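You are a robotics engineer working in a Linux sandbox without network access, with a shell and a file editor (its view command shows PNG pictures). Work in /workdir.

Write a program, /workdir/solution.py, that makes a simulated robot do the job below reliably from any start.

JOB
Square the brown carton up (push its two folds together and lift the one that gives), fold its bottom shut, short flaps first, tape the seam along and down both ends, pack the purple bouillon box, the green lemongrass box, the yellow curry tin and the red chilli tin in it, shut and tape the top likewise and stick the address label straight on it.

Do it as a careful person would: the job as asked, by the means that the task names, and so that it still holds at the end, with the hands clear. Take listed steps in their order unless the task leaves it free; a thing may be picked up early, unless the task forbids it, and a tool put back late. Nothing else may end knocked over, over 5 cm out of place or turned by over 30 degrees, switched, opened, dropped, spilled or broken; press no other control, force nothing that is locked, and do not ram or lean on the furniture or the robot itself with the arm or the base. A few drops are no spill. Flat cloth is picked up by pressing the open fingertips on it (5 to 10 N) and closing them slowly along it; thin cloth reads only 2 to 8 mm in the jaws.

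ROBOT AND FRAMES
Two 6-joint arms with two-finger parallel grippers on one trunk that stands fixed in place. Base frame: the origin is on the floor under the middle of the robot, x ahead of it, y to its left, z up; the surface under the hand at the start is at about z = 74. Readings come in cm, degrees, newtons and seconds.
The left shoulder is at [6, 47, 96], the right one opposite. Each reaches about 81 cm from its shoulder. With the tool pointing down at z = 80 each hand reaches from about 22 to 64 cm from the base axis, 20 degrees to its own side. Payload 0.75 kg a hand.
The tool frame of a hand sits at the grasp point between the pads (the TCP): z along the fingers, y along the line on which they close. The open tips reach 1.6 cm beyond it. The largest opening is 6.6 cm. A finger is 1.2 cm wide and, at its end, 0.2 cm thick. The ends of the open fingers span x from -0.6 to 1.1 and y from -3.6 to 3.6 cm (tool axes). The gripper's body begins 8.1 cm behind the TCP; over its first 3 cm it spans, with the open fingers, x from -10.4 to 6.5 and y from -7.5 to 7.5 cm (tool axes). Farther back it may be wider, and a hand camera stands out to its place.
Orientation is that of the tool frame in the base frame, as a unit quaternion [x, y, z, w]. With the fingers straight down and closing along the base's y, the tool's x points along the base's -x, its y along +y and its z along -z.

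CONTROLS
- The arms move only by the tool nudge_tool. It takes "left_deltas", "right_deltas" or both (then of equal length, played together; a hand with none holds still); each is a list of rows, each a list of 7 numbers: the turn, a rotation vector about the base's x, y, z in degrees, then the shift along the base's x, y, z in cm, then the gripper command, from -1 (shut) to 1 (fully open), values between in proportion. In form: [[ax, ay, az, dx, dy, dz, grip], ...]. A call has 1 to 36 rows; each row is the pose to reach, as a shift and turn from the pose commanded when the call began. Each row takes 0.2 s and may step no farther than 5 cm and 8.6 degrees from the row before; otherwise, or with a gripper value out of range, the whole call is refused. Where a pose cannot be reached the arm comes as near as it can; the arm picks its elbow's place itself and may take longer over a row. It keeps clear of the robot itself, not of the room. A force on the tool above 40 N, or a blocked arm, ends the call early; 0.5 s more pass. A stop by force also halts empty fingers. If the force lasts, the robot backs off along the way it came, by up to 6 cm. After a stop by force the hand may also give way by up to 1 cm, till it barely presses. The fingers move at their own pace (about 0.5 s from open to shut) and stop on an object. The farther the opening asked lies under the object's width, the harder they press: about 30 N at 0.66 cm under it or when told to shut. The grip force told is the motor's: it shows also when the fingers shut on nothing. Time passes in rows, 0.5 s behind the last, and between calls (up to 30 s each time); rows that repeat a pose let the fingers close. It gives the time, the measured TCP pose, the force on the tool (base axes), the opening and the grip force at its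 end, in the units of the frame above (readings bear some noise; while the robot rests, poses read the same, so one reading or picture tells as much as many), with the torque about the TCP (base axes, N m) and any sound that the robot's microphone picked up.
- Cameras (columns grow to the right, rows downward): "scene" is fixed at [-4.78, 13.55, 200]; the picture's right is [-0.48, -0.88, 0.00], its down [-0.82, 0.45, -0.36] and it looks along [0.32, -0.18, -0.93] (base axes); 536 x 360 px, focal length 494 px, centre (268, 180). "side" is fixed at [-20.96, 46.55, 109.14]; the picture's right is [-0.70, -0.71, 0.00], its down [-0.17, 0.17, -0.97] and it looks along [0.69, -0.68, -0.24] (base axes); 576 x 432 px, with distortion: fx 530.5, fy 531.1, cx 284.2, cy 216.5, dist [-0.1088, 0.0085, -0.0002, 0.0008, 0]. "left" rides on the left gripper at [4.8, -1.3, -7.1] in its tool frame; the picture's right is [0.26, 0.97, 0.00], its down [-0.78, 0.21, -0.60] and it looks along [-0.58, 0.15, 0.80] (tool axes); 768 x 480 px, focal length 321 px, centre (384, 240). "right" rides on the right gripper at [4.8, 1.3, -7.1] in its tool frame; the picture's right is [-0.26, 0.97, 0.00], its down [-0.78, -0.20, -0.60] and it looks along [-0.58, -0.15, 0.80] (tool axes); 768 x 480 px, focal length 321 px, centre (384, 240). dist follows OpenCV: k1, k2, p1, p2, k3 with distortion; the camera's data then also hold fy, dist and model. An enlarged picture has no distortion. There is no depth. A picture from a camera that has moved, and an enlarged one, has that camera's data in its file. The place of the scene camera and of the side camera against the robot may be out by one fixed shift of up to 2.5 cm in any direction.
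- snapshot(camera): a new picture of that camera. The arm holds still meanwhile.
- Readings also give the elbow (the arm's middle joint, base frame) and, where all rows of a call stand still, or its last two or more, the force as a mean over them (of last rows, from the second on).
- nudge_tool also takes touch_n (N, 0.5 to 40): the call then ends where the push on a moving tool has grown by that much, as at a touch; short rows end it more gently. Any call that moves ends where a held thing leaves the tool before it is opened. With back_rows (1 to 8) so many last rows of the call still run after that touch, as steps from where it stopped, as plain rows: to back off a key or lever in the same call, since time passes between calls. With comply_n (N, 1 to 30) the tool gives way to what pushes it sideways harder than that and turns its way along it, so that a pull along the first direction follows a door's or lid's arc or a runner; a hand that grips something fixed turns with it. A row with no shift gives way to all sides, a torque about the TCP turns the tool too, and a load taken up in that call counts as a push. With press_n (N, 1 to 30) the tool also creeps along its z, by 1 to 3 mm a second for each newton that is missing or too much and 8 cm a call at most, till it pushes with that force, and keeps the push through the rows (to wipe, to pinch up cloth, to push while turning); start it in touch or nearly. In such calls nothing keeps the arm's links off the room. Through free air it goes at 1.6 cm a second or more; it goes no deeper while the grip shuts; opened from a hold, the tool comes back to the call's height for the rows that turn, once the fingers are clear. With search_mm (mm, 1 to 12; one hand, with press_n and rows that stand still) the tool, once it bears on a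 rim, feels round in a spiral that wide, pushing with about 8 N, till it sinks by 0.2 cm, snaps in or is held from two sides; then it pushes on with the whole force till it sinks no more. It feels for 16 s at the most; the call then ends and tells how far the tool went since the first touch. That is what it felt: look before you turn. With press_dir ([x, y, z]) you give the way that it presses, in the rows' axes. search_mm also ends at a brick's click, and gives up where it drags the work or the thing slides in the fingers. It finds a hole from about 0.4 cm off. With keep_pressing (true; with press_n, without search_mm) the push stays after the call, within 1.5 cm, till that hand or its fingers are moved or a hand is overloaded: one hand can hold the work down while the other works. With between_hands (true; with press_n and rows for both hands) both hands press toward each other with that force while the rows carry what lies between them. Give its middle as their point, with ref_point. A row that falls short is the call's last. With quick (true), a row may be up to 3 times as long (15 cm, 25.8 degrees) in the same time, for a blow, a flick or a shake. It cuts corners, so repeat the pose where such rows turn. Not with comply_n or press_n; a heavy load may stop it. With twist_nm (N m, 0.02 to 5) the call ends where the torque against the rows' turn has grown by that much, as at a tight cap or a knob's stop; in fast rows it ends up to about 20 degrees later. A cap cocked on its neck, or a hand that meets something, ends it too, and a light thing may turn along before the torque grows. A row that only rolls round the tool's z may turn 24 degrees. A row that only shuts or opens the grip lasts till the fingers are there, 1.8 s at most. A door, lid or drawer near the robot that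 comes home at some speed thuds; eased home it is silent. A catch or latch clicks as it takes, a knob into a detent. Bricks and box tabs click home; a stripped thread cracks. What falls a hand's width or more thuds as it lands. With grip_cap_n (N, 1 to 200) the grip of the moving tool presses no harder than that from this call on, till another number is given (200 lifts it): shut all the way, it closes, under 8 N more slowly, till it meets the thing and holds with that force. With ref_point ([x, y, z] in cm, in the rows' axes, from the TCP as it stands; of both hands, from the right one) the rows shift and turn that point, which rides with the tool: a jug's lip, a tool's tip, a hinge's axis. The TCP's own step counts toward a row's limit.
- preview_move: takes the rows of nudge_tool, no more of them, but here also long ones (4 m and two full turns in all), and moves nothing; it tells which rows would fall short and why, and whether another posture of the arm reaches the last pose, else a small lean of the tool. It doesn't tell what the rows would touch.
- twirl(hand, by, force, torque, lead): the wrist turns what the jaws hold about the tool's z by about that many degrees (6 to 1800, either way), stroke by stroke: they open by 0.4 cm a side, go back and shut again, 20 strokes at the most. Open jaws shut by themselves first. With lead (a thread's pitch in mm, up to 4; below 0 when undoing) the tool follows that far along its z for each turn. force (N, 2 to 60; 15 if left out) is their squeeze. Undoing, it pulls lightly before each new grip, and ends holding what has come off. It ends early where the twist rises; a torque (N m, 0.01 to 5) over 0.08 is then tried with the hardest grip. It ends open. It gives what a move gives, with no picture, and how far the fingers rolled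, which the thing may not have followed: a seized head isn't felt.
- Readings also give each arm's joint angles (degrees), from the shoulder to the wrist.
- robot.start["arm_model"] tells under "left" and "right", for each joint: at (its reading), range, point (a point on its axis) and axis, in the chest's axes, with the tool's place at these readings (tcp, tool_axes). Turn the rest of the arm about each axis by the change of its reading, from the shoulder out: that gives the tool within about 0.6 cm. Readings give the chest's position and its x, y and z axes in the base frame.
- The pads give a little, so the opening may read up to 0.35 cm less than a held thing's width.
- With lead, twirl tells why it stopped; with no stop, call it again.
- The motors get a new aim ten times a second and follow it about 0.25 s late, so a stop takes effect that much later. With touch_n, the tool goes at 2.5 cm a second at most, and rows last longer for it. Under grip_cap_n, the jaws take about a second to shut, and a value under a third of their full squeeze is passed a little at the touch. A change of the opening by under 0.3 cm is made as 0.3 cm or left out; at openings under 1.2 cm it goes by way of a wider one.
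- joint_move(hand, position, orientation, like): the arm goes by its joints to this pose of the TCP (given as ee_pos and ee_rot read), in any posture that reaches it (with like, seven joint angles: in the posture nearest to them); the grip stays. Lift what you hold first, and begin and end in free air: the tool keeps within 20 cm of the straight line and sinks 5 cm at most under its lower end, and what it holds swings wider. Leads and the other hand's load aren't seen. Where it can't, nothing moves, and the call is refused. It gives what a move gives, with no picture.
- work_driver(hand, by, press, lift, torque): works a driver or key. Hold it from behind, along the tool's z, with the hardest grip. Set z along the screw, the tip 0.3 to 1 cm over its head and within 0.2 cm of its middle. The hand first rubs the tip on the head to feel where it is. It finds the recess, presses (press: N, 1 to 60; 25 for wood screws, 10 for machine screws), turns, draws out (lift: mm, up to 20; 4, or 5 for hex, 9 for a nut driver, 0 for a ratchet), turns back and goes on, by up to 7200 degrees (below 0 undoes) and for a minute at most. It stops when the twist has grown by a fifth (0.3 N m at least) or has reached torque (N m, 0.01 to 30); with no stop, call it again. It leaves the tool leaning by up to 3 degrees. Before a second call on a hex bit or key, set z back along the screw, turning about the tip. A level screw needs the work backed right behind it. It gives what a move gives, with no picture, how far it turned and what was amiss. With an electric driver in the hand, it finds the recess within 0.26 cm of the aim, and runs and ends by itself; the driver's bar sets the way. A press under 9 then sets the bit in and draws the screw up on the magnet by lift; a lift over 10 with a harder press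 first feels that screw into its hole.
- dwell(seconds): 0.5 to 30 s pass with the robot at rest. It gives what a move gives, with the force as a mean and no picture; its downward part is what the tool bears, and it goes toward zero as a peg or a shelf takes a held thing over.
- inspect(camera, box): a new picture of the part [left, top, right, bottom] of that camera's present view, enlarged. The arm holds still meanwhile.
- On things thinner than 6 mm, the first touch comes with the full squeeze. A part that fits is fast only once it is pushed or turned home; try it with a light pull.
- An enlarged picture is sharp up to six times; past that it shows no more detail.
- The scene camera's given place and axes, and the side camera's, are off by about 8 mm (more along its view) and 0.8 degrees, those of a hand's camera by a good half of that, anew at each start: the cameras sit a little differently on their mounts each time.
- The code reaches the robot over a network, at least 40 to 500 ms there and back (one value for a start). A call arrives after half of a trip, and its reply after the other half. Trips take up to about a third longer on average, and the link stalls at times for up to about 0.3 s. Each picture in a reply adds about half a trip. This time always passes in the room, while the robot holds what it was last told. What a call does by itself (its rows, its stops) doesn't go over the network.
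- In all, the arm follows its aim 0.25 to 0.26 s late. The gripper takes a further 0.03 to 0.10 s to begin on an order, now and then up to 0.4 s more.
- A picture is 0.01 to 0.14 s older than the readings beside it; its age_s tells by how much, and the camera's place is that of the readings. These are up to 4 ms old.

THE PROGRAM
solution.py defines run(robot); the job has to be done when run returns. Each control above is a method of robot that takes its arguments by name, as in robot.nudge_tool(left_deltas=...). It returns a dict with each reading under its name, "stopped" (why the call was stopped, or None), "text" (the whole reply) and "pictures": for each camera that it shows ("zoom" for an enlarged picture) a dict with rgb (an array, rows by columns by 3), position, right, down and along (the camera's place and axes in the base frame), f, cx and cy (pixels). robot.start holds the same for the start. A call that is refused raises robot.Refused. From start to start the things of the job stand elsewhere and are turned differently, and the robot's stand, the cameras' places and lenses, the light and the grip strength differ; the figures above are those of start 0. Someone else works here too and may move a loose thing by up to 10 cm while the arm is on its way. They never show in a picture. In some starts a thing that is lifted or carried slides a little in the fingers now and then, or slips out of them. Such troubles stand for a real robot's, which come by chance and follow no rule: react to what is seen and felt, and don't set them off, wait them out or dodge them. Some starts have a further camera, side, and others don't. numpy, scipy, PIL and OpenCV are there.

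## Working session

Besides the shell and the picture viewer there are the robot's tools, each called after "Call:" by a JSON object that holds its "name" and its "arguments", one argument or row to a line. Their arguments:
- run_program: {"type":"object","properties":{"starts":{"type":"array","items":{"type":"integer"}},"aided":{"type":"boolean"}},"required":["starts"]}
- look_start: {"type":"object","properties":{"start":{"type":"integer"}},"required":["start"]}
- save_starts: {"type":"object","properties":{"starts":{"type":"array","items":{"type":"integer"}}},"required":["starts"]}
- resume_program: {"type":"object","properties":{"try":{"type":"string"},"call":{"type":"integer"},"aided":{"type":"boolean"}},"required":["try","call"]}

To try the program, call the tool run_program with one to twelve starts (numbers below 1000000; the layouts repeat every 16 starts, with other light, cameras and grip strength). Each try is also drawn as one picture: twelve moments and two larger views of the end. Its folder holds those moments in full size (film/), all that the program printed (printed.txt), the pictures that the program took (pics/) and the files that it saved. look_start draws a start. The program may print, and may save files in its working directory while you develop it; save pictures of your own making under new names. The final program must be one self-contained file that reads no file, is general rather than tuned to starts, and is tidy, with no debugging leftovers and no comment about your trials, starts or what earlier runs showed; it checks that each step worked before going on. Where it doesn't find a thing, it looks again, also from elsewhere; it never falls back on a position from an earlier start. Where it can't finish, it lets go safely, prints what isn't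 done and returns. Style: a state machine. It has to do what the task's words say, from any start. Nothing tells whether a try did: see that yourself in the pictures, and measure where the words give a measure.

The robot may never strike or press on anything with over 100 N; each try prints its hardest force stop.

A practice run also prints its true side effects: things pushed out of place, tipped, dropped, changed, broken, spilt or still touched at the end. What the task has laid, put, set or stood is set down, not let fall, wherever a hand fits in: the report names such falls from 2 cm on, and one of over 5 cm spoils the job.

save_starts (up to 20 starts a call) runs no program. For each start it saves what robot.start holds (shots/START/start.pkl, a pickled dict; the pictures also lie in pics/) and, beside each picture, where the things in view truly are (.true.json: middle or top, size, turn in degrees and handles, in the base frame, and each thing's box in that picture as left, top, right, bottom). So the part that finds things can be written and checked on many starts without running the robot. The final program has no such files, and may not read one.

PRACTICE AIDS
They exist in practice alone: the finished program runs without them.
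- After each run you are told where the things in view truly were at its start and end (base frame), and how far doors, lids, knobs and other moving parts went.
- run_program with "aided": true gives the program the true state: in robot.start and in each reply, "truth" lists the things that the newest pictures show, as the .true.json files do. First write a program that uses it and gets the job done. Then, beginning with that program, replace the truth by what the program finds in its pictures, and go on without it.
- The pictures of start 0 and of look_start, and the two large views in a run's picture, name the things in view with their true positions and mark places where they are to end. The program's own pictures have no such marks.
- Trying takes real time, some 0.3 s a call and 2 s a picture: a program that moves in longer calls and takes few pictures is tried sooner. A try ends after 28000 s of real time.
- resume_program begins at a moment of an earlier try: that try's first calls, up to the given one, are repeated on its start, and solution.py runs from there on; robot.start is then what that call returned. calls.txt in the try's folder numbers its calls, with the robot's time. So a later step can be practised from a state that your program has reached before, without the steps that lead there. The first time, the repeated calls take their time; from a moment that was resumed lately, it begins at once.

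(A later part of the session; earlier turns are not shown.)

```bash
cd /workdir && wc -l src/*.py && cat src/p1_geometry.py src/p2_arms.py
```

```text
  163 src/p1_geometry.py
  330 src/p2_arms.py
  267 src/p3_vision.py
  206 src/p4_things.py
  196 src/p5_bench.py
  670 src/p6_job.py
 1832 total
"""Erects a carton, tapes its bottom, packs it, tapes its top and labels it.

Lengths are in cm and angles in degrees; a pose is a 4 x 4 matrix in the base frame.
The job is a state machine (class Job). It first calibrates both arms and the scene
camera against the flat carton and then works from models fitted to the pictures.
"""
import cv2
import numpy as np
from scipy.spatial.transform import Rotation

X, Y, Z = np.eye(3)
TABLE = 74.0
TIP = 1.6
OPEN = 6.6


class Trouble(Exception):
    """A step did not work."""


# ------------------------------------------------------------------ geometry

def V(*values):
    return np.array(values, float)


def norm(v):
    return float(np.linalg.norm(v))


def unit(v):
    return np.asarray(v, float) / max(norm(v), 1e-9)


def sind(a):
    return np.sin(np.radians(a))


def cosd(a):
    return np.cos(np.radians(a))


def wrap(a):
    return (a + 180) % 360 - 180


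def heading(a):
    return V(cosd(a), sind(a), 0)


def bearing(v):
    return float(np.degrees(np.arctan2(v[1], v[0])))


def tilt(toward, a):
    """Straight down, swung by a toward a level direction."""
    return unit(toward) * sind(a) - Z * cosd(a)


def turn(axis, a):
    x, y, z = unit(axis)
    K = np.array([[0, -z, y], [z, 0, -x], [-y, x, 0]])
    return np.eye(3) + sind(a) * K + (1 - cosd(a)) * K @ K


def spin(v):
    return turn(v, norm(v))


def rotvec(R):
    return np.degrees(Rotation.from_matrix(R).as_rotvec())


def aim(z, x):
    """Axes with this z, and with x as near as can be to the given one."""
    z = unit(z)
    y = unit(np.cross(z, x))
    return np.column_stack([np.cross(y, z), y, z])


def pose(R=np.eye(3), p=(0, 0, 0)):
    T = np.eye(4)
    T[:3, :3], T[:3, 3] = R, p
    return T


def on_table(x, y, yaw):
    return pose(turn(Z, yaw), (x, y, TABLE))


def place_of(T):
    return V(T[0, 3], T[1, 3], bearing(T[:3, 0]))


def tip_pose(R, p, side=0.0):
    """Tool pose that puts the fingertip at tool y = side on the point p."""
    return pose(R, p - R @ V(0, side, TIP))


def nudged(x, pivot):
    """The motion by the shift x[:3] and the rotation vector x[3:6] about a pivot."""
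    R = spin(x[3:6])
    return pose(R, pivot + x[:3] - R @ pivot)


def inv(T):
    return pose(T[:3, :3].T, -T[:3, :3].T @ T[:3, 3])


def at(T, p):
    return np.asarray(p, float) @ T[:3, :3].T + T[:3, 3]


def shifted(T, d):
    return pose(T[:3, :3], T[:3, 3] + d)


def blend(A, B, t):
    return pose(spin(rotvec(B[:3, :3] @ A[:3, :3].T) * t) @ A[:3, :3], A[:3, 3] * (1 - t) + B[:3, 3] * t)


def gap(A, B):
    """Distance and angle between two poses."""
    cosine = (np.trace(B[:3, :3] @ A[:3, :3].T) - 1) / 2
    return V(norm(A[:3, 3] - B[:3, 3]), np.degrees(np.arccos(np.clip(cosine, -1, 1))))


def steps_between(A, B, cm, deg):
    return max(1, int(np.ceil(max(gap(A, B) / (cm, deg)) - 1e-6)))


def dense(poses, cm=3.0, deg=8.0):
    out = poses[:1]
    for A, B in zip(poses, poses[1:]):
        n = steps_between(A, B, cm, deg)
        out += [blend(A, B, (k + 1) / n) for k in range(n)]
    return out


def grid(x, y, z, n=2):
    """Points that fill a box; with n = 2 its corners."""
    return np.stack(np.meshgrid(*[np.linspace(*r, n) for r in (x, y, z)]), -1).reshape(-1, 3)


def drum(x, y, radius, z):
    """Corners of an upright cylinder."""
    return np.array([heading(a) * radius + (x, y, h) for a in range(0, 360, 20) for h in z])


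def block(T, x, y, z, rounding=0.0):
    """An obstacle: the ranges x, y and z in the frame T, its upright edges rounded."""
    ranges = np.array([x, y, z], float)
    return inv(T @ pose(p=ranges.mean(1))), np.diff(ranges)[:, 0] / 2 - (rounding, rounding, 0), rounding


def distance(blocks, points):
    """Signed distance of each point from the nearest block."""
    signed = lambda a, b: np.hypot(np.maximum(a, 0), np.maximum(b, 0)) + np.minimum(np.maximum(a, b), 0)
    out = np.full(len(points), 99.0)
    for T, half, rounding in blocks:
        x, y, z = (np.abs(at(T, points)) - half).T
        out = np.minimum(out, signed(signed(x, y) - rounding, z))
    return out


# ---------------------------------------------------------------------- arms

LIMITS = np.array([[-175, 175], [-104, 70], [24, 178], [-175, 175], [-105, 126], [-175, 175]], float)
UPPER_ARM, FOREARM, HAND = np.hypot(6, 30), 30.0, 20.0
ELBOW_KINK = np.degrees(np.arctan2(6, 30))
TOOL_AXES = np.column_stack([-Z, Y, X])
PARKED = V(-40, -25, 120, 0, 50, 0)
FURNITURE = [block(np.eye(4), (-50, 150), (-150, 150), (0, TABLE)),
             block(np.eye(4), (-30, 19), (-150, 150), (0, 85)),
             block(np.eye(4), (19, 150), (-150, -56), (0, 83)),
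             block(np.eye(4), (19, 150), (36, 150), (0, 83))]


def hand_points(sign, width):
    """Points on the fingers, their rail, the wrist, the camera and its counterpart (tool frame)."""
    fingers = [(sx * (0.55 + 0.33 * d if d < 7 else 2.0), sy * (width / 2 + y), TIP - d)
               for d in (0, 1.5, 3, 4.5, 6.4, 8.5) for sx in (1, -1) for sy in (1, -1)
               for y in (0.07 * max(0, d - 1.5), min(2.6, 0.2 + 0.37 * d))]
    return np.vstack([fingers, grid((-3, 2.7), (-7.5, 7.5), (-11, -8.1), 4), grid((-3.5, 2), (-2.5, 2.5), (-22, -11), 3),
                      grid((4.3, 6.5), (-1.3 * sign - 1.2, -1.3 * sign + 1.2), (-9.5, -7)),
                      grid((-11.5, -5), (-2.3, 2.3), (-14, -9), 3)])


class Arm:
    """One arm. All of its poses and joint angles are true ones: the readings plus the calibrated offsets."""

    def __init__(self, hands, side):
        self.hands, self.side, self.sign = hands, side, 1 if side == 'left' else -1
        self.shoulder = V(6, 47 * self.sign, 96)
        self.offset = np.zeros(6)
        self.shapes = [hand_points(self.sign, w) for w in range(8)]
        self.held = np.zeros((0, 3))
        self.jaws = OPEN
        # Per big joint: the way it last ran, its sag and dead band, and the doubt about those two.
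        self.way = np.zeros(3)
        self.slack = np.array([[0, 0.12], [-0.5, 0.65], [-0.2, 0.38]])
        self.doubt = np.array([np.diag(d) for d in ((0.05, 0.005), (0.2, 0.05), (0.2, 0.03))])

    def read(self, reply):
        self.reading = np.delete(V(*reply[self.side + '_joint angles']), 2)
        self.read_pose = pose(Rotation.from_quat(reply[self.side + '_ee_rot']).as_matrix(), reply[self.side + '_ee_pos'])
        self.force = V(*reply[self.side + '_wrist_force'])
        self.width = reply[self.side + '_grip_width']

    def resume(self):
        """Take the present pose as the commanded one, as the robot does after a stop."""
        self.command, self.goal, self.way = self.read_pose, self.pose, np.zeros(3)

    @property
    def q(self):
        return self.reading + self.offset

    @property
    def pose(self):
        return self.correction(self.reading, self.offset) @ self.read_pose

    @property
    def tip(self):
        return at(self.pose, (0, 0, TIP))

    @property
    def lag(self):
        return self.goal[:3, 3] - self.pose[:3, 3]

    def correction(self, reading, offset):
        return self.forward(reading + offset) @ inv(self.forward(reading))

    def chain(self, q):
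        """Tool pose, elbow and wrist."""
        R = turn(Z, -self.sign * q[0]) @ turn(Y, q[1])
        elbow = self.shoulder + R @ V(6, 0, 30)
        R = R @ turn(Y, q[2] - 90)
        wrist = elbow + R[:, 0] * FOREARM
        R = R @ turn(X, -self.sign * q[3]) @ turn(Y, q[4]) @ turn(X, -self.sign * q[5])
        return pose(R @ TOOL_AXES, wrist + R[:, 0] * HAND), elbow, wrist

    def forward(self, q):
        return self.chain(q)[0]

    def postures(self, T):
        """Both wrist postures for a pose; out of reach the elbow lies beyond its limit."""
        w = T[:3, 3] - HAND * T[:3, 2] - self.shoulder
        d = np.clip(norm(w), 5, UPPER_ARM + FOREARM - 0.02)
        corner = lambda a, b, c: np.degrees(np.arccos((a * a + b * b - c * c) / (2 * a * b)))
        q1 = bearing((w[2], np.hypot(w[0], w[1]))) - corner(UPPER_ARM, d, FOREARM) - ELBOW_KINK
        q2 = 180 - corner(UPPER_ARM, FOREARM, d) + ELBOW_KINK
        R = (turn(Z, bearing(w)) @ turn(Y, q1 + q2 - 90)).T @ T[:3, :3] @ TOOL_AXES.T
        bend = np.degrees(np.arccos(np.clip(R[0, 0], -1, 1)))
        return [V(-self.sign * bearing(w), q1, q2, -self.sign * bearing((-f * R[2, 0], f * R[1, 0])), f * bend,
                  -self.sign * bearing((f * R[0, 2], f * R[0, 1]))) for f in (1, -1)]

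    def margin(self, q):
        """Degrees to the nearest joint limit or to the straight wrist."""
        q = q - self.offset
        return min((q - LIMITS[:, 0]).min(), (LIMITS[:, 1] - q).min(), abs(q[4]) - 6)

    def track(self, poses, q):
        """The joint angles that carry on from q through the poses."""
        out = []
        for T in poses:
            q = q + min((wrap(p - q) for p in self.postures(T)), key=lambda d: np.abs(d).sum())
            out.append(q)
        return out

    def plan(self, path):
        """The margin and the first joint angles of the best posture for a path."""
        poses = dense(path)
        ways = [(min(map(self.margin, self.track(poses, q))), q) for q in self.postures(path[0])]
        return max(ways, key=lambda w: min(w[0], 10) - np.abs(w[1] - self.q).sum() / 200)

    def choose(self, options, path_of):
        """Of several options the one whose path is followed best."""
        def worth(option):
            margin, q = self.plan(path_of(option))
            return min(margin, 12) - np.abs(q - self.q).sum() / 100
        return max(options, key=worth)

    def look_pose(self, eye, target, up):
        """The tool pose that sets the camera at eye, looking at target."""
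        R = aim(target - eye, up) @ aim(V(-0.58, 0.15 * self.sign, 0.8), X).T
        return pose(R, eye - R @ V(4.8, -1.3 * self.sign, -7.1))

    def body(self, q, width=None):
        """Points on the arm and on what it holds, and their radii."""
        T, elbow, wrist = self.chain(q)
        t = np.linspace(0, 1, 8)[:, None]
        links = np.vstack([wrist + t * (elbow - wrist), wrist + t[:3] * (T[:3, 3] - wrist), elbow + t[:5] * (self.shoulder - elbow)])
        hand = np.vstack([self.shapes[int(np.clip(round(self.width if width is None else width), 0, 7))], self.held])
        return np.vstack([at(T, hand), links]), np.r_[np.zeros(len(hand)), np.full(len(links), 3.5)]

    def lead(self, path):
        """Commands that carry the joints through their dead band onto the wanted poses."""
        track, out = self.track([self.goal] + path, self.q), []
        for before, q in zip(track, track[1:]):
            self.way = np.clip(self.way + (q - before)[:3] / 0.08, -1, 1)
            T = self.forward(q - self.offset + np.r_[self.slack[:, 0] + self.slack[:, 1] * self.way, 0, 0, 0])
            last = out[-1] if out else self.command
            out.append(blend(last, T, 1 / max(1, *gap(last, T) / (4.9, 8.4))))
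        return out

    def learn(self, before):
        """Update sag and dead band from where a free move came to rest."""
        now = self.postures(self.read_pose)[0]
        miss = self.postures(self.command)[0] - now
        for j in range(3):
            h = V(1, self.way[j])
            error = miss[j] - h @ self.slack[j]
            if abs(h[1]) == 1 and (self.reading[j] - before[j]) * h[1] > 0.3 and abs(error) < 1.2:
                P = self.doubt[j] + np.diag([0.02, 0.0005])
                gain = P @ h / (h @ P @ h + 0.04)
                self.slack[j] += gain * error
                self.doubt[j] = P - np.outer(gain, h @ P)

    def play(self, path, jaws, **how):
        self.hands.play({self: path}, {self: jaws}, **how)

    def move(self, path, jaws=None, **how):
        self.hands.move({self: path}, {} if jaws is None else {self: jaws}, **how)

    def shift(self, d, **how):
        self.move(shifted(self.goal, d), **how)

    def grip(self, jaws, hold=1, **how):
        self.move(self.goal, jaws, hold=hold, loaded=True, **how)

    def settle(self, T, times=2):
        """Correct the goal until the hand truly stands at T."""
        for _ in range(times):
            error = T[:3, 3] - self.pose[:3, 3]
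            if norm(error) > 0.12:
                self.shift(0.8 * error, loaded=True)

    def feel(self, d, most, step=0.35):
        """Step along d until the hand stays behind; gives its pose at the touch."""
        behind = np.clip(self.lag @ d, -0.2, 0.2)
        for _ in range(int(most / step) + 1):
            last = self.pose[:3, 3]
            self.shift(d * step, loaded=True)
            if (self.pose[:3, 3] - last) @ d < step / 2 and (self.lag @ d - behind > 0.45 or -self.force @ d > 11):
                return self.pose
        raise Trouble('felt nothing where a surface should be')

    def swing(self, q, splits=2):
        """Go to a posture by the joints."""
        T, like = self.forward(q - self.offset), np.insert(q - self.offset, 2, 0)
        try:
            reply = self.hands.call('joint_move', hand=self.side, position=T[:3, 3].tolist(), like=like.tolist(),
                                    orientation=Rotation.from_matrix(T[:3, :3]).as_quat().tolist())
        except self.hands.robot.Refused:
            if not splits:
                raise Trouble('the arm found no way') from None
            for x in ((self.q + q) / 2, q):
                self.swing(x, splits - 1)
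            return
        self.resume()
        self.doubt[:, 0, 0] += (0.02, 0.4, 0.2)
        if reply['stopped']:
            raise Trouble(reply['stopped'])
        self.command = T

    def travel(self, q):
        for x in self.hands.route(self, q):
            self.swing(x)

    def goto(self, path):
        """Go to the first pose of a path, clear of everything, in a posture that can follow the rest."""
        margin, q = self.plan(path)
        if margin < 0:
            raise Trouble(f'out of the {self.side} arm\'s reach')
        self.travel(q)


class Hands:
    """Both arms, and the obstacles that they keep clear of."""

    def __init__(self, robot):
        self.robot, self.obstacles = robot, {}
        self.arms = self.left, self.right = Arm(self, 'left'), Arm(self, 'right')
        for arm in self.arms:
            arm.read(robot.start)
            arm.resume()

    def call(self, name, **args):
        reply = getattr(self.robot, name)(**args)
        for arm in self.arms:
            if arm.side + '_ee_pos' in reply:
                arm.read(reply)
        return reply

    def play(self, paths, jaws=None, loaded=False, carrying=False, **options):
        """One row per pose. loaded: the hands bear on something. carrying: losing a held thing is trouble."""
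        n = max(map(len, paths.values()))
        padded = lambda rows: (list(rows) + [rows[-1]] * n)[:n]
        paths = {arm: padded(path) for arm, path in paths.items()}
        jaws = {arm: padded(np.atleast_1d((jaws or {}).get(arm, arm.jaws))) for arm in paths}
        first, restarts, heard = 0, 0, ''
        while first < n:
            last, rows, before = min(n, first + 36), {}, {arm: arm.reading for arm in paths}
            for arm, path in paths.items():
                C, led = arm.command, arm.lead(path[first:last])
                rows[arm.side + '_deltas'] = [
                    np.r_[rotvec(T[:3, :3] @ C[:3, :3].T), T[:3, 3] - C[:3, 3], np.clip(2 * w / OPEN - 1, -1, 1)].tolist()
                    for T, w in zip(led, jaws[arm][first:last])]
                arm.command, arm.goal, arm.jaws = led[-1], path[last - 1], jaws[arm][last - 1]
            reply = self.call('nudge_tool', **rows, **options)
            stopped, heard = reply['stopped'], heard + reply['text']
            for arm in paths:
                if stopped or 'short' in reply['text']:
                    arm.resume()
                elif not loaded:
                    arm.learn(before[arm])
            if stopped:
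                if carrying or restarts > 1 or 'held thing' not in stopped:
                    raise Trouble(stopped)
                restarts += 1
                last = min(range(first, last), key=lambda i: sum(gap(paths[arm][i], arm.pose) @ (1, 0.25) for arm in paths))
            first = last
        self.heard = heard

    def move(self, goals, jaws=None, cm=3.0, deg=6.5, hold=1, **how):
        """Straight through each hand's waypoints, all hands in step."""
        goals = {arm: [arm.goal] + (g if isinstance(g, list) else [g]) for arm, g in goals.items()}
        for arm in jaws or {}:
            goals.setdefault(arm, [arm.goal, arm.goal])
        paths = {arm: [] for arm in goals}
        for i in range(max(map(len, goals.values())) - 1):
            legs = {arm: (g[min(i, len(g) - 1)], g[min(i + 1, len(g) - 1)]) for arm, g in goals.items()}
            n = max(steps_between(A, B, cm, deg) for A, B in legs.values())
            for arm, (A, B) in legs.items():
                paths[arm] += [blend(A, B, (k + 1) / n) for k in range(n)]
        self.play({arm: path + path[-1:] * hold for arm, path in paths.items()}, jaws, **how)

    def blocks(self, skip=()):
        return [b for name, blocks in self.obstacles.items() if name not in skip for b in blocks]

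    def room(self, arm, q, skip=(), width=None):
        """Clearance of a posture from the furniture and the things."""
        points, radii = arm.body(q, width)
        return (distance(FURNITURE + self.blocks(skip), points) - radii).min()

    def allows(self, arm, path, skip=(), width=None, room=0.35):
        """Whether an arm can follow a path and has room at its waypoints."""
        if max(norm(T[:3, 3] - HAND * T[:3, 2] - arm.shoulder) for T in path) > UPPER_ARM + FOREARM - 1:
            return False
        margin, q = arm.plan(path)
        return margin > 4 and all(self.room(arm, x, skip, width) > room for x in arm.track(path, q))

    def route(self, arm, b, want=3.0):
        """Joint waypoints to the posture b that keep clear of everything, the other arm included."""
        other = self.left if arm is self.right else self.right
        peer, peer_radii = (x[::2] for x in other.body(other.q))
        blocks, a = FURNITURE + self.blocks(), arm.q

        def room(q):
            points, radii = arm.body(q)
            apart = np.linalg.norm(points[::2, None] - peer, axis=2) - radii[::2, None] - peer_radii
            return min((distance(blocks, points) - radii).min(), apart.min() - 2)

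        def clear(p, q, room_p, room_q):
            A, B = arm.forward(p)[:3, 3], arm.forward(q)[:3, 3]
            n = int(np.abs((q - p) * (1, 1, 1, 0.4, 0.5, 0.3)).max() / 3) + 2
            for t in sorted(np.arange(1, n) / n, key=lambda t: abs(t - 0.5)):
                x = p + (q - p) * t
                P = arm.forward(x)[:3, 3]
                if P[2] < min(A[2], B[2]) - 4 or norm(P - A - (B - A) * t) > 16:
                    return False
                if room(x) < min(want, room_p - 0.3 + 8 * t, room_q - 0.3 + 8 * (1 - t)):
                    return False
            return True

        ends = room(a), room(b)
        if clear(a, b, *ends):
            return [b]
        rng, trees = np.random.default_rng(0), ([[a]], [[b]])
        for k in range(500):
            x = a + (b - a) * rng.uniform() + rng.normal(0, (14, 12, 14, 20, 20, 20)) * (0.5 + k / 150) - (8, 12, 0, 0, 0, 0)
            if arm.margin(x) < 4 or room(x) < want + 0.5:
                continue
            links = []
            for tree, end in zip(trees, ends):
                near = sorted(tree[1:], key=lambda way: np.abs(way[-1] - x).sum())[:3]
                links.append(next((way for way in tree[:1] + near if clear(way[-1], x, end if len(way) == 1 else 9, 9)), None))
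            if all(links):
                return links[0][1:] + [x] + links[1][::-1]
            for tree, way in zip(trees, links):
                if way:
                    tree.append(way + [x])
        raise Trouble(f'no free way for the {arm.side} arm')
```

```bash
cd /workdir && cat src/p3_vision.py src/p4_things.py
```

```text
# -------------------------------------------------------------------- vision

# Colours in the plane of log(R/G) and log(G/B): direction, spread and full strength.
HUES = dict(card=(58, 20, 0.38), tape=(62, 12, 0.8), yellow=(80, 11, 0.9), green=(125, 25, 0.55),
            red=(8, 20, 0.8), purple=(-64, 28, 0.42))


def table_white(rgb):
    """The colour of the grey table top: the commonest bright tone that is nearly neutral."""
    p = cv2.blur(rgb, (3, 3))[::3, ::3].reshape(-1, 3) + 1.0
    p = p[p.mean(1) >= np.median(p.mean(1))]
    chroma, middle, white = np.log(p[:, :2] / p[:, 1:]), np.zeros(2), np.median(p, 0)
    for radius in (0.35, 0.2, 0.1, 0.06):
        near = np.linalg.norm(chroma - middle, axis=1) < radius
        if near.sum() > 20:
            middle, white = np.median(chroma[near], 0), np.median(p[near], 0)
    return white


def sample(image, uv):
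    flat = uv.astype(np.float32).reshape(len(uv), -1, 2)
    return cv2.remap(image, flat[..., 0], flat[..., 1], cv2.INTER_LINEAR).reshape(uv.shape[:-1])


class View:
    """A picture and its camera; colours are taken relative to the table."""

    def __init__(self, picture, white):
        self.rgb, self.f, self.centre = picture['rgb'], picture['f'], V(picture['cx'], picture['cy']) - 0.5
        self.camera = pose(np.column_stack([picture[k] for k in ('right', 'down', 'along')]), picture['position'])
        self.size = V(*self.rgb.shape[1::-1])
        p = (cv2.GaussianBlur(self.rgb.astype(np.float32), (0, 0), 0.7) / white + 0.03).astype(np.float32)
        a, b = np.log(p[..., 0] / p[..., 1]), np.log(p[..., 1] / p[..., 2])
        self.light, self.hue, self.chroma = p.mean(2), np.degrees(np.arctan2(b, a)), np.hypot(a, b)
        self.dark = self.shade(0.45)

    def shade(self, level):
        return ((self.light < level) & (self.chroma < 0.15) | (self.light < 0.09)).astype(np.float32)

    def hidden(self, colour):
        """Where the dark robot may hide a colour; small things have deep shadows that must not count."""
        return self.dark * 0 if colour == 'paper' else self.dark if colour == 'card' else self.shade(0.22)

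    def tint(self, colour):
        """How strongly each pixel shows a colour, from 0 to 1."""
        if colour == 'paper':
            return np.clip((self.light - 0.45) / 0.7, 0, 1) * (self.chroma < 0.2)
        hue, spread, full = HUES[colour]
        strength = np.clip(self.chroma / full * 2 - 1.2, 0, 0.8) / 0.8 if colour == 'tape' else np.clip(self.chroma / full, 0, 1)
        tint = strength * np.clip(2 - np.abs(wrap(self.hue - hue)) / spread, 0, 1)
        return cv2.morphologyEx(tint, cv2.MORPH_CLOSE, np.ones((5, 5), np.uint8)) if colour in ('purple', 'green') else tint

    def local(self, points):
        return at(inv(self.camera), points)

    def flat(self, points):
        return self.centre + self.f * points[..., :2] / np.maximum(points[..., 2:], 1e-3)

    def pixel(self, points):
        return self.flat(self.local(points))

    def shows(self, points):
        """Which points lie in the picture with no dark part of the robot on them."""
        uv = self.pixel(points)
        return ((uv > 2) & (uv < self.size - 3)).all(-1) & (sample(self.dark, uv) < 0.3)

    def outlines(self, solids):
        """Per convex solid (camera frame): its outline's pixels, and its corners as blends of the solid's."""
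        out = {}
        for k, P in enumerate(solids):
            front, eye = P[:, 2] > 0.5, np.eye(len(P))
            W = [eye[i] for i in np.flatnonzero(front)]
            W += [eye[i] + (eye[j] - eye[i]) * (P[i, 2] - 0.5) / (P[i, 2] - P[j, 2])
                  for i in np.flatnonzero(front) for j in np.flatnonzero(~front)]
            if len(W) > 2:
                uv = self.flat(np.array(W) @ P)
                order = cv2.convexHull(uv.astype(np.float32), returnPoints=False)[:, 0]
                out[k] = uv[order], np.array(W)[order]
        return out

    def rim(self, solids):
        """Points on the solids' common silhouette: solid, blend of its corners, pixel, outward normal, pixels per mm."""
        cover, rows = np.zeros(self.light.shape, np.uint8), []
        for k, (uv, W) in self.outlines(solids).items():
            cv2.fillConvexPoly(cover, np.round(uv * 8).astype(np.int32), 1, cv2.LINE_8, 3)
            depth = W @ solids[k][:, 2]
            for i in range(len(uv)):
                a, d = uv[i - 1], uv[i] - uv[i - 1] + 1e-9
                ends = np.sort([(4 - a) / d, (self.size - 5 - a) / d], axis=0)
                lo, hi = max(0, *ends[0]), min(1, *ends[1])
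                n = int(norm(d) * (hi - lo) / max(3, 0.4 * self.f / max(depth[i - 1], depth[i], 12)) + 0.5)
                if n > 0:
                    t = (lo + (hi - lo) * (np.arange(n) + 0.5) / n)[:, None]
                    near = (1 - t) / depth[i - 1] + t / depth[i]
                    s = t / depth[i] / near
                    rows.append((np.full(n, k), W[i - 1] * (1 - s) + W[i] * s, a + t * d,
                                 np.tile(unit([d[1], -d[0]]), (n, 1)), 0.1 * self.f * near[:, 0]))
        if not rows:
            return None
        which, W, uv, normal, scale = map(np.concatenate, zip(*rows))
        across = np.maximum(scale, 1)[:, None, None] * normal[:, None] * V(2, 4.5, -2.5)[:, None]
        inside = sample(cover.astype(np.float32), uv[:, None] + across)
        keep = (inside[:, :2].max(1) < 0.3) & (inside[:, 2] > 0.5) & (scale < 8)
        return [x[keep] for x in (which, W, uv, normal, scale)] if keep.any() else None


def find_edges(tint, dark, uv, step, reach):
    """After how many steps outward the colour ends, whether it does so against a free background,
    and whether the starting point is hidden."""
    w, rows = max(3, reach // 5), np.arange(len(uv))
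    line = uv[:, None] + step[:, None] * np.arange(-reach - w - 1, reach + w + 2)[:, None]
    dark = sample(dark, line)
    colour, shade = (np.cumsum(np.pad(x, ((0, 0), (1, 0))), axis=1) for x in (sample(tint, line), dark))
    drop = (2 * colour[:, w:-w] - colour[:, :-2 * w] - colour[:, 2 * w:]) / w
    blocked = shade[:, 2 * w:] - shade[:, w:-w] > 0.4 * w
    offset = np.arange(drop.shape[1]) - reach - 1.5
    i = np.argmax((drop * ~blocked * np.exp(-0.5 * (offset / reach) ** 2))[:, 1:-1], axis=1) + 1
    a, b, c = drop[rows, i - 1], drop[rows, i], drop[rows, i + 1]
    good = (b > 0.33) & (b >= a) & (b >= c) & ~blocked[rows, i] & (dark[rows, i + 2 * w] < 0.5)
    return offset[i] + 0.5 * (a - c) / np.minimum(a - 2 * b + c, -1e-3), good, dark[:, reach + w - 2:reach + w + 6].max(1) > 0.5


class Fit:
    """Fits the silhouette of model(x), a list of convex solids, to a colour in some views.

    spread holds the prior deviations, or the covariance, of x; reach is how far the rim is sought, in mm.
    share is the part of the visible rim that was found, count the number of its points."""

    def __init__(self, views, colour, model, start, spread, reach, tolerance=2.5):
        start, spread = np.array(start, float), np.asarray(spread, float)
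        self.x, self.cov = start.copy(), spread if spread.ndim == 2 else np.diag(spread ** 2)
        self.share, self.count, prior = 0.0, 0, np.linalg.inv(self.cov)
        images = [(view, view.tint(colour), view.hidden(colour)) for view in views]
        reaches = [reach] + [int(max(5, reach * 0.62 ** k)) for k in range(int(np.log(max(reach, 5) / 5) / 0.478) + 3)]
        for reach in reaches:
            variants = [np.array(model(self.x + d)) for d in np.vstack([0 * start, 0.01 * np.eye(len(start))])]
            parts = [p for p in (self.measure(*image, variants, reach) for image in images) if p]
            if not parts:
                self.share, self.count = 0.0, 0
                return
            J, found, good, hidden = map(np.concatenate, zip(*parts))
            step = np.zeros(len(start))
            for scale in (1.0, 0.6, 0.4, 0.3):
                weight = good / (1 + ((found - J @ step) / (scale * reach)) ** 2) ** 2 / max(2.0, reach / 3) ** 2
                self.cov = np.linalg.inv(J.T * weight @ J + prior)
                step = self.cov @ (J.T * weight @ found + prior @ (start - self.x))
            self.x += step
            hit = good & (np.abs(found - J @ step) < tolerance)
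            self.count, self.share = int(hit.sum()), hit.sum() / max(1, (hit | ~hidden).sum())

    @staticmethod
    def measure(view, tint, dark, variants, reach):
        """Per rim point: its motion with each parameter and its distance to the edge (mm), and find_edges' flags."""
        rim = view.rim(view.local(variants[0]))
        if rim is None:
            return None
        which, W, uv, normal, scale = rim
        stride = np.maximum(scale, 0.9)
        found, good, hidden = find_edges(tint, dark, uv, normal * stride[:, None], reach)
        across = np.array([np.sum(view.pixel(np.einsum('nk,nkj->nj', W, S[which])) * normal, 1) for S in variants])
        return ((across[1:] - across[0]) / 0.01 / scale).T, found * stride / scale, good, hidden


def search(view, colour, solids, level, region, yaws, around=None):
    """Slide the solids' footprint over a level; gives its best contrast, x, y and yaw in the region (x0, x1, y0, y1)."""
    k = 3.0
    r = int(k * (max(np.linalg.norm(S[:, :2], axis=1).max() for S in list(solids) + (around or [])) + 2))
    xs, ys = (np.arange(lo * k - r, hi * k + r) / k for lo, hi in (region[:2], region[2:]))
    image = sample(view.tint(colour), view.pixel(np.stack(np.meshgrid(xs, ys, [level]), -1)[:, :, 0]))

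    def footprint(shapes, yaw):
        mask = np.zeros((2 * r + 1, 2 * r + 1), np.uint8)
        for S in shapes:
            cv2.fillConvexPoly(mask, cv2.convexHull(np.round((S @ turn(Z, yaw).T)[:, :2] * k + r).astype(np.int32)), 1)
        return mask

    best = []
    for yaw in yaws:
        inside = footprint(solids, yaw)
        ring = (footprint(around, yaw) if around else cv2.dilate(inside, cv2.getStructuringElement(cv2.MORPH_ELLIPSE, (11, 11)))) & (1 - inside)
        score = cv2.matchTemplate(image, (inside / inside.sum() - ring / ring.sum()).astype(np.float32), cv2.TM_CCORR)
        row, column = np.unravel_index(score.argmax(), score.shape)
        best.append((float(score.max()), xs[column + r], ys[row + r], yaw))
    return max(best)


def likeliest(views, colour, model, options):
    """The option whose silhouette covers the most of a colour and the least of anything else."""
    images = [((view.tint(colour) - 0.45) * (1 - view.hidden(colour)))[::2, ::2] for view in views]

    def score(x):
        solids, total = model(x), 0.0
        for view, evidence in zip(views, images):
            cover = np.zeros(evidence.shape, np.uint8)
            for uv, _ in view.outlines(view.local(solids)).values():
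                cv2.fillConvexPoly(cover, np.round(uv * 4).astype(np.int32), 1, cv2.LINE_8, 3)
            total += float(np.sum(evidence * cover))
        return total
    return max(options, key=score)


def coverage(view, colour, points):
    """The share of the visible points that show a colour; None if too few are visible."""
    seen = view.shows(points)
    return float(np.mean(sample(view.tint(colour), view.pixel(points[seen])) > 0.4)) if seen.mean() > 0.7 else None


class Eyes:
    """The cameras. errors holds what calibration finds: the scene camera's shift and turn, then for each arm
    its joint offsets and its camera's shift and turn on the mount, then the flat carton's x, y and yaw."""

    def __init__(self, hands):
        self.hands, pictures = hands, hands.robot.start['pictures']
        self.white = {name: table_white(pictures[name]['rgb']) for name in ('scene', 'left', 'right')}
        self.forget()
        self.overview = self.view(pictures['scene'])

    def forget(self):
        self.errors = np.zeros(33)
        self.doubt = np.diag(np.r_[[1.8] * 3, [0.6] * 3, ([2.0] * 6 + [0.3, 0.3, 0.5] + [0.4] * 3) * 2, 5, 5, 5] ** 2)

    def true_camera(self, view, errors):
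        if view.arm is None:
            return nudged(errors, view.given[:3, 3]) @ view.given
        own = errors[6:18] if view.arm.side == 'left' else errors[18:30]
        return view.arm.correction(view.reading, own[:6]) @ view.given @ nudged(own[6:], np.zeros(3))

    def view(self, picture, arm=None):
        view = View(picture, self.white[arm.side if arm else 'scene'])
        view.given, view.arm, view.reading = view.camera, arm, arm and arm.reading
        view.camera = self.true_camera(view, self.errors)
        return view

    def hand(self, arm):
        return self.view(self.hands.call('snapshot', camera=arm.side)['pictures'][arm.side], arm)

    def scene(self, points=None, border=5.0):
        """The scene camera's picture, enlarged on the points if there are any."""
        if points is None:
            return self.view(self.hands.call('snapshot', camera='scene')['pictures']['scene'])
        whole, points = self.overview, np.reshape(points, (-1, 3))
        uv, pad = whole.pixel(points), border * whole.f / whole.local(points)[:, 2].min()
        half = whole.size * np.clip(((np.ptp(uv, axis=0) / 2 + pad) / whole.size).max(), 1 / 12, 0.5)
        middle = np.clip((uv.min(0) + uv.max(0)) / 2, half, whole.size - half)
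        box = [int(round(c)) for c in np.r_[middle - half, middle + half]]
        return self.view(self.hands.call('inspect', camera='scene', box=box)['pictures']['zoom'])

    def calibrate(self, view, solids):
        """Refine the errors from one more picture of the flat carton; tells whether it fitted."""
        def model(x):
            camera = nudged(x[33:], view.camera[:3, 3]) @ self.true_camera(view, x)
            return at(view.camera @ inv(camera) @ on_table(*x[30:33]), solids)
        view.camera = self.true_camera(view, self.errors)
        doubt = np.diag(np.r_[np.zeros(33), [0.08] * 3, [0.15] * 3] ** 2)
        doubt[:33, :33] = self.doubt
        unsure = view.arm is None or np.trace(self.doubt[6:12, 6:12] if view.arm.side == 'left' else self.doubt[18:24, 18:24]) > 12
        fit = Fit([view], 'card', model, np.r_[self.errors, np.zeros(6)], doubt, 70 if unsure else 25)
        if fit.share < 0.7 or fit.count < 60:
            return False
        self.errors, self.doubt = fit.x[:33], fit.cov[:33, :33]
        self.overview.camera = self.true_camera(self.overview, self.errors)
        for arm, offset in zip(self.hands.arms, (self.errors[6:12], self.errors[18:24])):
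            arm.offset = offset
            arm.goal = arm.pose
        return True


# -------------------------------------------------------------------- things

BOARD, FLAP = 0.35, 7.55
FRONT, RIGHT, BACK, LEFT = range(4)
CUBE = grid((0, 1), (0, 1), (0, 1))
ROLLER = V(14.15, -5.05, 0)
GUN_LEVEL = 2.9


def carton_solids(square, upper, lower):
    """Walls and flaps in the front wall's frame: x along it, y from the upper flaps to the lower ones, z inward.
    square is the angle between the walls; a flap's angle is 0 when open and 90 when shut."""
    across, corner, out = V(cosd(square), 0, sind(square)), V(-11, 0, BOARD / 2), []
    for k, (d, length) in enumerate(((X, 22), (across, 15), (-X, 22), (-across, 15))):
        outward, half = V(d[2], 0, -d[0]), (5.1, 4.72)[k % 2]
        out.append(corner - Y * half + CUBE @ np.array([d * length, Y * 2 * half, outward * BOARD]))
        for end, a in ((-Y, upper[k]), (Y, lower[k])):
            along, face = end * cosd(a) - outward * sind(a), outward * cosd(a) + end * sind(a)
            hinge = corner + end * half + (outward - face) * BOARD / 2 + d * BOARD
            out.append(hinge + CUBE @ np.array([d * (length - 2 * BOARD), along * FLAP, face * BOARD]))
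        corner = corner + d * length
    return np.array(out)


def alike(*solids):
    """The solids with equally many corners."""
    return np.array([np.resize(S, (max(map(len, solids)), 3)) for S in solids])


FLAT_CARTON = carton_solids(2, [0] * 4, [0] * 4) + Z * BOARD / 2
GUN_RED = alike(drum(3.7, 0.9, 3.7, (2.4, 2.6)), grid((-15.3, -2.4), (-2.85, -0.75), (-1.5, 1.5)))
GUN_TAPE = alike(drum(3.7, 0.9, 5.42, (-2.4, 2.4)), drum(*ROLLER[:2], 1.25, (-2.4, 2.4)))


class Thing:
    """Something rigid that lies on the table. place is its x, y and yaw, once it has been seen.
    extents are the blocks that it takes up; region and yaws tell where it is sought."""

    def __init__(self, name, colour, solids, extents, region, yaws, around=None):
        self.name, self.colour, self.solids, self.extents = name, colour, solids, extents
        self.region, self.yaws, self.around, self.place, self.level = region, yaws, around, None, 0.0

    def posed(self, place):
        return shifted(on_table(*place), Z * self.level)

    @property
    def pose(self):
        return self.posed(self.place)

    @property
    def points(self):
        return at(self.pose, self.solids).reshape(-1, 3)

    def blocks(self, place=None):
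        return [block(self.posed(self.place if place is None else place), *extent) for extent in self.extents]

    def fit(self, views, place, spread=0.8, reach=12):
        """Refine a place; tells whether the thing is there."""
        spread = spread, spread, 5 * spread if len(self.yaws) > 1 else 1e-3
        fit = Fit(views, self.colour, lambda x: at(self.posed(x), self.solids), place, spread, reach)
        found = fit.share > 0.55 and fit.count > 14 and np.trace(fit.cov[:2, :2]) < 0.06
        if found:
            self.place = fit.x
        return found

    def seek(self, view, region=None):
        """The likeliest place in a picture, or None."""
        top = TABLE + self.level + self.solids[0][:, 2].max() - 0.3
        score, *place = search(view, self.colour, self.solids, top, region or self.region, self.yaws, self.around)
        return V(*place) if score > 0.3 else None


class Good(Thing):
    """One of the things to pack; row is its side of the carton."""

    def __init__(self, name, colour, size, row):
        length, self.width, self.height = size
        self.row, self.round, r = row, length == self.width, self.width / 2
        extent = (-length / 2, length / 2), (-r, r), (0, self.height)
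        if self.round:
            solids = alike(drum(0, 0, r - 0.3, (self.height - 0.05, self.height)), drum(0, 0, r - 0.12, (0, self.height - 0.9)))
            self.hull = drum(0, 0, r, extent[2])
        else:
            solids, self.hull = alike(grid(*extent)), grid(*extent, 4)
        super().__init__(name, colour, solids, [extent + (r * self.round,)], (18, 68, -34, 36), [0] if self.round else range(0, 180, 6))

    def grasp(self, side, lean, off=0.0):
        """Tool pose in the thing's frame; the hand leans toward the given side, where its camera is."""
        return pose(turn(Z, side)) @ tip_pose(aim(tilt(-X, lean), X), V(off, 0, self.height - 2.0))

    def sides(self, step):
        return range(0, 360, step if self.round else 180)


def new_things():
    """The goods in the order of packing, the flat carton, the tape gun and the label on its feeder."""
    goods = [Good('purple bouillon box', 'purple', (9.8, 5.0, 3.2), 1), Good('green lemongrass box', 'green', (11.0, 4.4, 3.4), -1),
             Good('yellow curry tin', 'yellow', (5.2, 5.2, 3.8), 1), Good('red chilli tin', 'red', (4.6, 4.6, 3.6), -1)]
    flat = Thing('carton', 'card', FLAT_CARTON, [((-11.4, 26.4), (-12.7, 12.7), (0, 1.4))], (22, 62, -36, 10), range(-150, -28, 4))
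    gun = Thing('tape gun', 'red', GUN_RED + Z * GUN_LEVEL,
                [((-15.4, -2), (-3, -0.6), (0, 4.6)), ((-1.8, 9.2), (-4.6, 6.4), (0, 6), 5.5), ((-3, 15.4), (-6.3, -1), (0, 5.5))],
                (26, 72, -68, -20), range(-80, 81, 4))
    paper, feeder = ((-5.7, 5.7), (-3.8, 3.8), (7.48, 7.52)), ((-3.4, 8.5), (-6, 6), (0, 7.5))
    label = Thing('address label', 'paper', alike(grid(*paper)), [paper, feeder], (42, 70, -4, 32), range(-50, 51, 4), [grid(*feeder)])
    return goods, flat, gun, label


class Box:
    """The erected carton, which stands on its open flaps or, once upright, on its taped bottom.
    state holds its x, y and yaw, the angle between its walls and the angles of its upper and lower flaps.
    Its frame lies on the table under its middle, with x along the seam to the right and y to the back."""

    def __init__(self, place, square, upright):
        self.name, self.upright, self.level = 'carton', upright, 5.25 if upright else 12.6
        self.state = np.r_[place, square, [0] * 4, [90 * upright] * 4].astype(float)
        self.top = self.level + 5.1 + BOARD

    @property
    def pose(self):
        return on_table(*self.state[:3])

    @property
    def flaps(self):
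        return self.state[4:8]

    def solids(self, state):
        T = on_table(*state[:3]) @ pose(np.column_stack([X, -Z, Y]), Z * self.level - 7.5 * heading(state[3]) - Y * BOARD / 2)
        return at(T, carton_solids(state[3], state[4:8], state[8:]))

    @property
    def points(self):
        return self.solids(self.state).reshape(-1, 3)

    def blocks(self):
        local = at(inv(self.pose), self.points)
        return [block(self.pose, *zip(local.min(0), local.max(0)))]

    def shell(self):
        """The walls and the upper flaps as obstacles."""
        out = []
        for k, half in enumerate((11, 7.5, 11, 7.5)):
            out += [block(self.hinge(k), (-half, half), (-BOARD, 0), (-10, 0)),
                    block(self.hinge(k) @ pose(turn(X, -self.flaps[k])), (-half, half), (-BOARD, 0), (0, FLAP))]
        return out

    def hinge(self, k):
        """Frame in the middle of an upper flap's crease: y inward, z up."""
        across = heading(self.state[3])
        middle, inward = ((-7.5 * across, Y), (11 * X, np.cross(Z, across)), (7.5 * across, -Y), (-11 * X, np.cross(across, Z)))[k]
        return self.pose @ pose(np.column_stack([np.cross(inward, Z), inward, Z]), middle + Z * (self.level + (5.1, 4.72)[k % 2]))

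    def fit(self, views, unsure=(), wide=False):
        """Refine the state; unsure flaps are first tried at all angles, and wide looks far around."""
        state = self.state.copy()
        vary = lambda i, values: likeliest(views, 'card', self.solids, [state + np.eye(12)[i] * (x - state[i]) for x in values])
        for span in (12, 6, 3) if wide else ():
            for i, scale in ((0, 1), (1, 1), (2, 5), (0, 1), (1, 1), (2, 5)):
                state = vary(i, state[i] + scale * np.linspace(-span, span, 13))
        for k in unsure:
            state = vary(4 + k, sorted(range(-40, 101, 10), key=lambda a: abs(a - state[4 + k])))
        fit = Fit(views, 'card', self.solids, state, [1, 1, 4, 2.5] + [6] * 4 + [0.5 if self.upright else 5] * 4, 24, 3.0)
        found = fit.share > 0.7 and fit.count > 50
        if found:
            self.state = fit.x
        return found


def on_flap(a, r, off=0.0, x=0.0):
    """In a hinge's frame: the point r from the crease and off above the outer face of a flap at the angle a."""
    return V(x, r * sind(a) - (BOARD + off) * cosd(a), r * cosd(a) + (BOARD + off) * sind(a))


def flap_pinch(a, camera, lean=0.0, r=5.3, x=0.0):
    """Tool pose round a flap, with the camera toward x (1) or -x (-1) and the hand leaning that way."""
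    return tip_pose(turn(X, -a) @ aim(tilt(-camera * X, lean), camera * X), on_flap(a, r, -BOARD / 2, x))


def fingertip(p, camera, out, lean=0.0, width=OPEN):
    """Tool pose with the inner fingertip at p, the hand tilted out over the wall."""
    R = aim(tilt(Y, out) * cosd(lean) - camera * X * sind(lean), camera * X)
    return tip_pose(R, p, np.sign(R[1, 1]) * (width / 2 + 0.1))


def give(a, most):
    """How far arm and carton yield while a flap is pushed through the angle a."""
    return Y * most * np.clip(a / 25, 0, 1) * max(0, cosd(a)) * (1 + a / 150)


def tuck(camera, first, out):
    """Rows of angle, tool pose and opening that push a short flap round and squeeze it to its wall."""
    rows = []
    for a in np.r_[np.arange(first, 90, 7.5), np.arange(90, 160, 8.4)]:
        p = on_flap(a, np.interp(a, (90, 157), (5.6, 4.7)), 0.1, -1.5 * camera) + give(a, 1.0)
        t = np.interp(a, (0, 80, 157), (out, 22, 18))
        width = OPEN if a < 100 else min(OPEN, (p[1] + 0.3) / cosd(t))
        rows.append((a, fingertip(p, camera, t, np.interp(a, (50, 100), (0, 12)), width), width))
    return rows


def gun_pose(x, z, lean):
    """The hanging gun in the frame of the carton's top: its roller at x and z, its handle leaning to the left."""
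    along = tilt(X, lean)
    R = np.column_stack([along, np.cross(-Y, along), -Y])
    return pose(R, V(x, 0, z) - R @ ROLLER)
```

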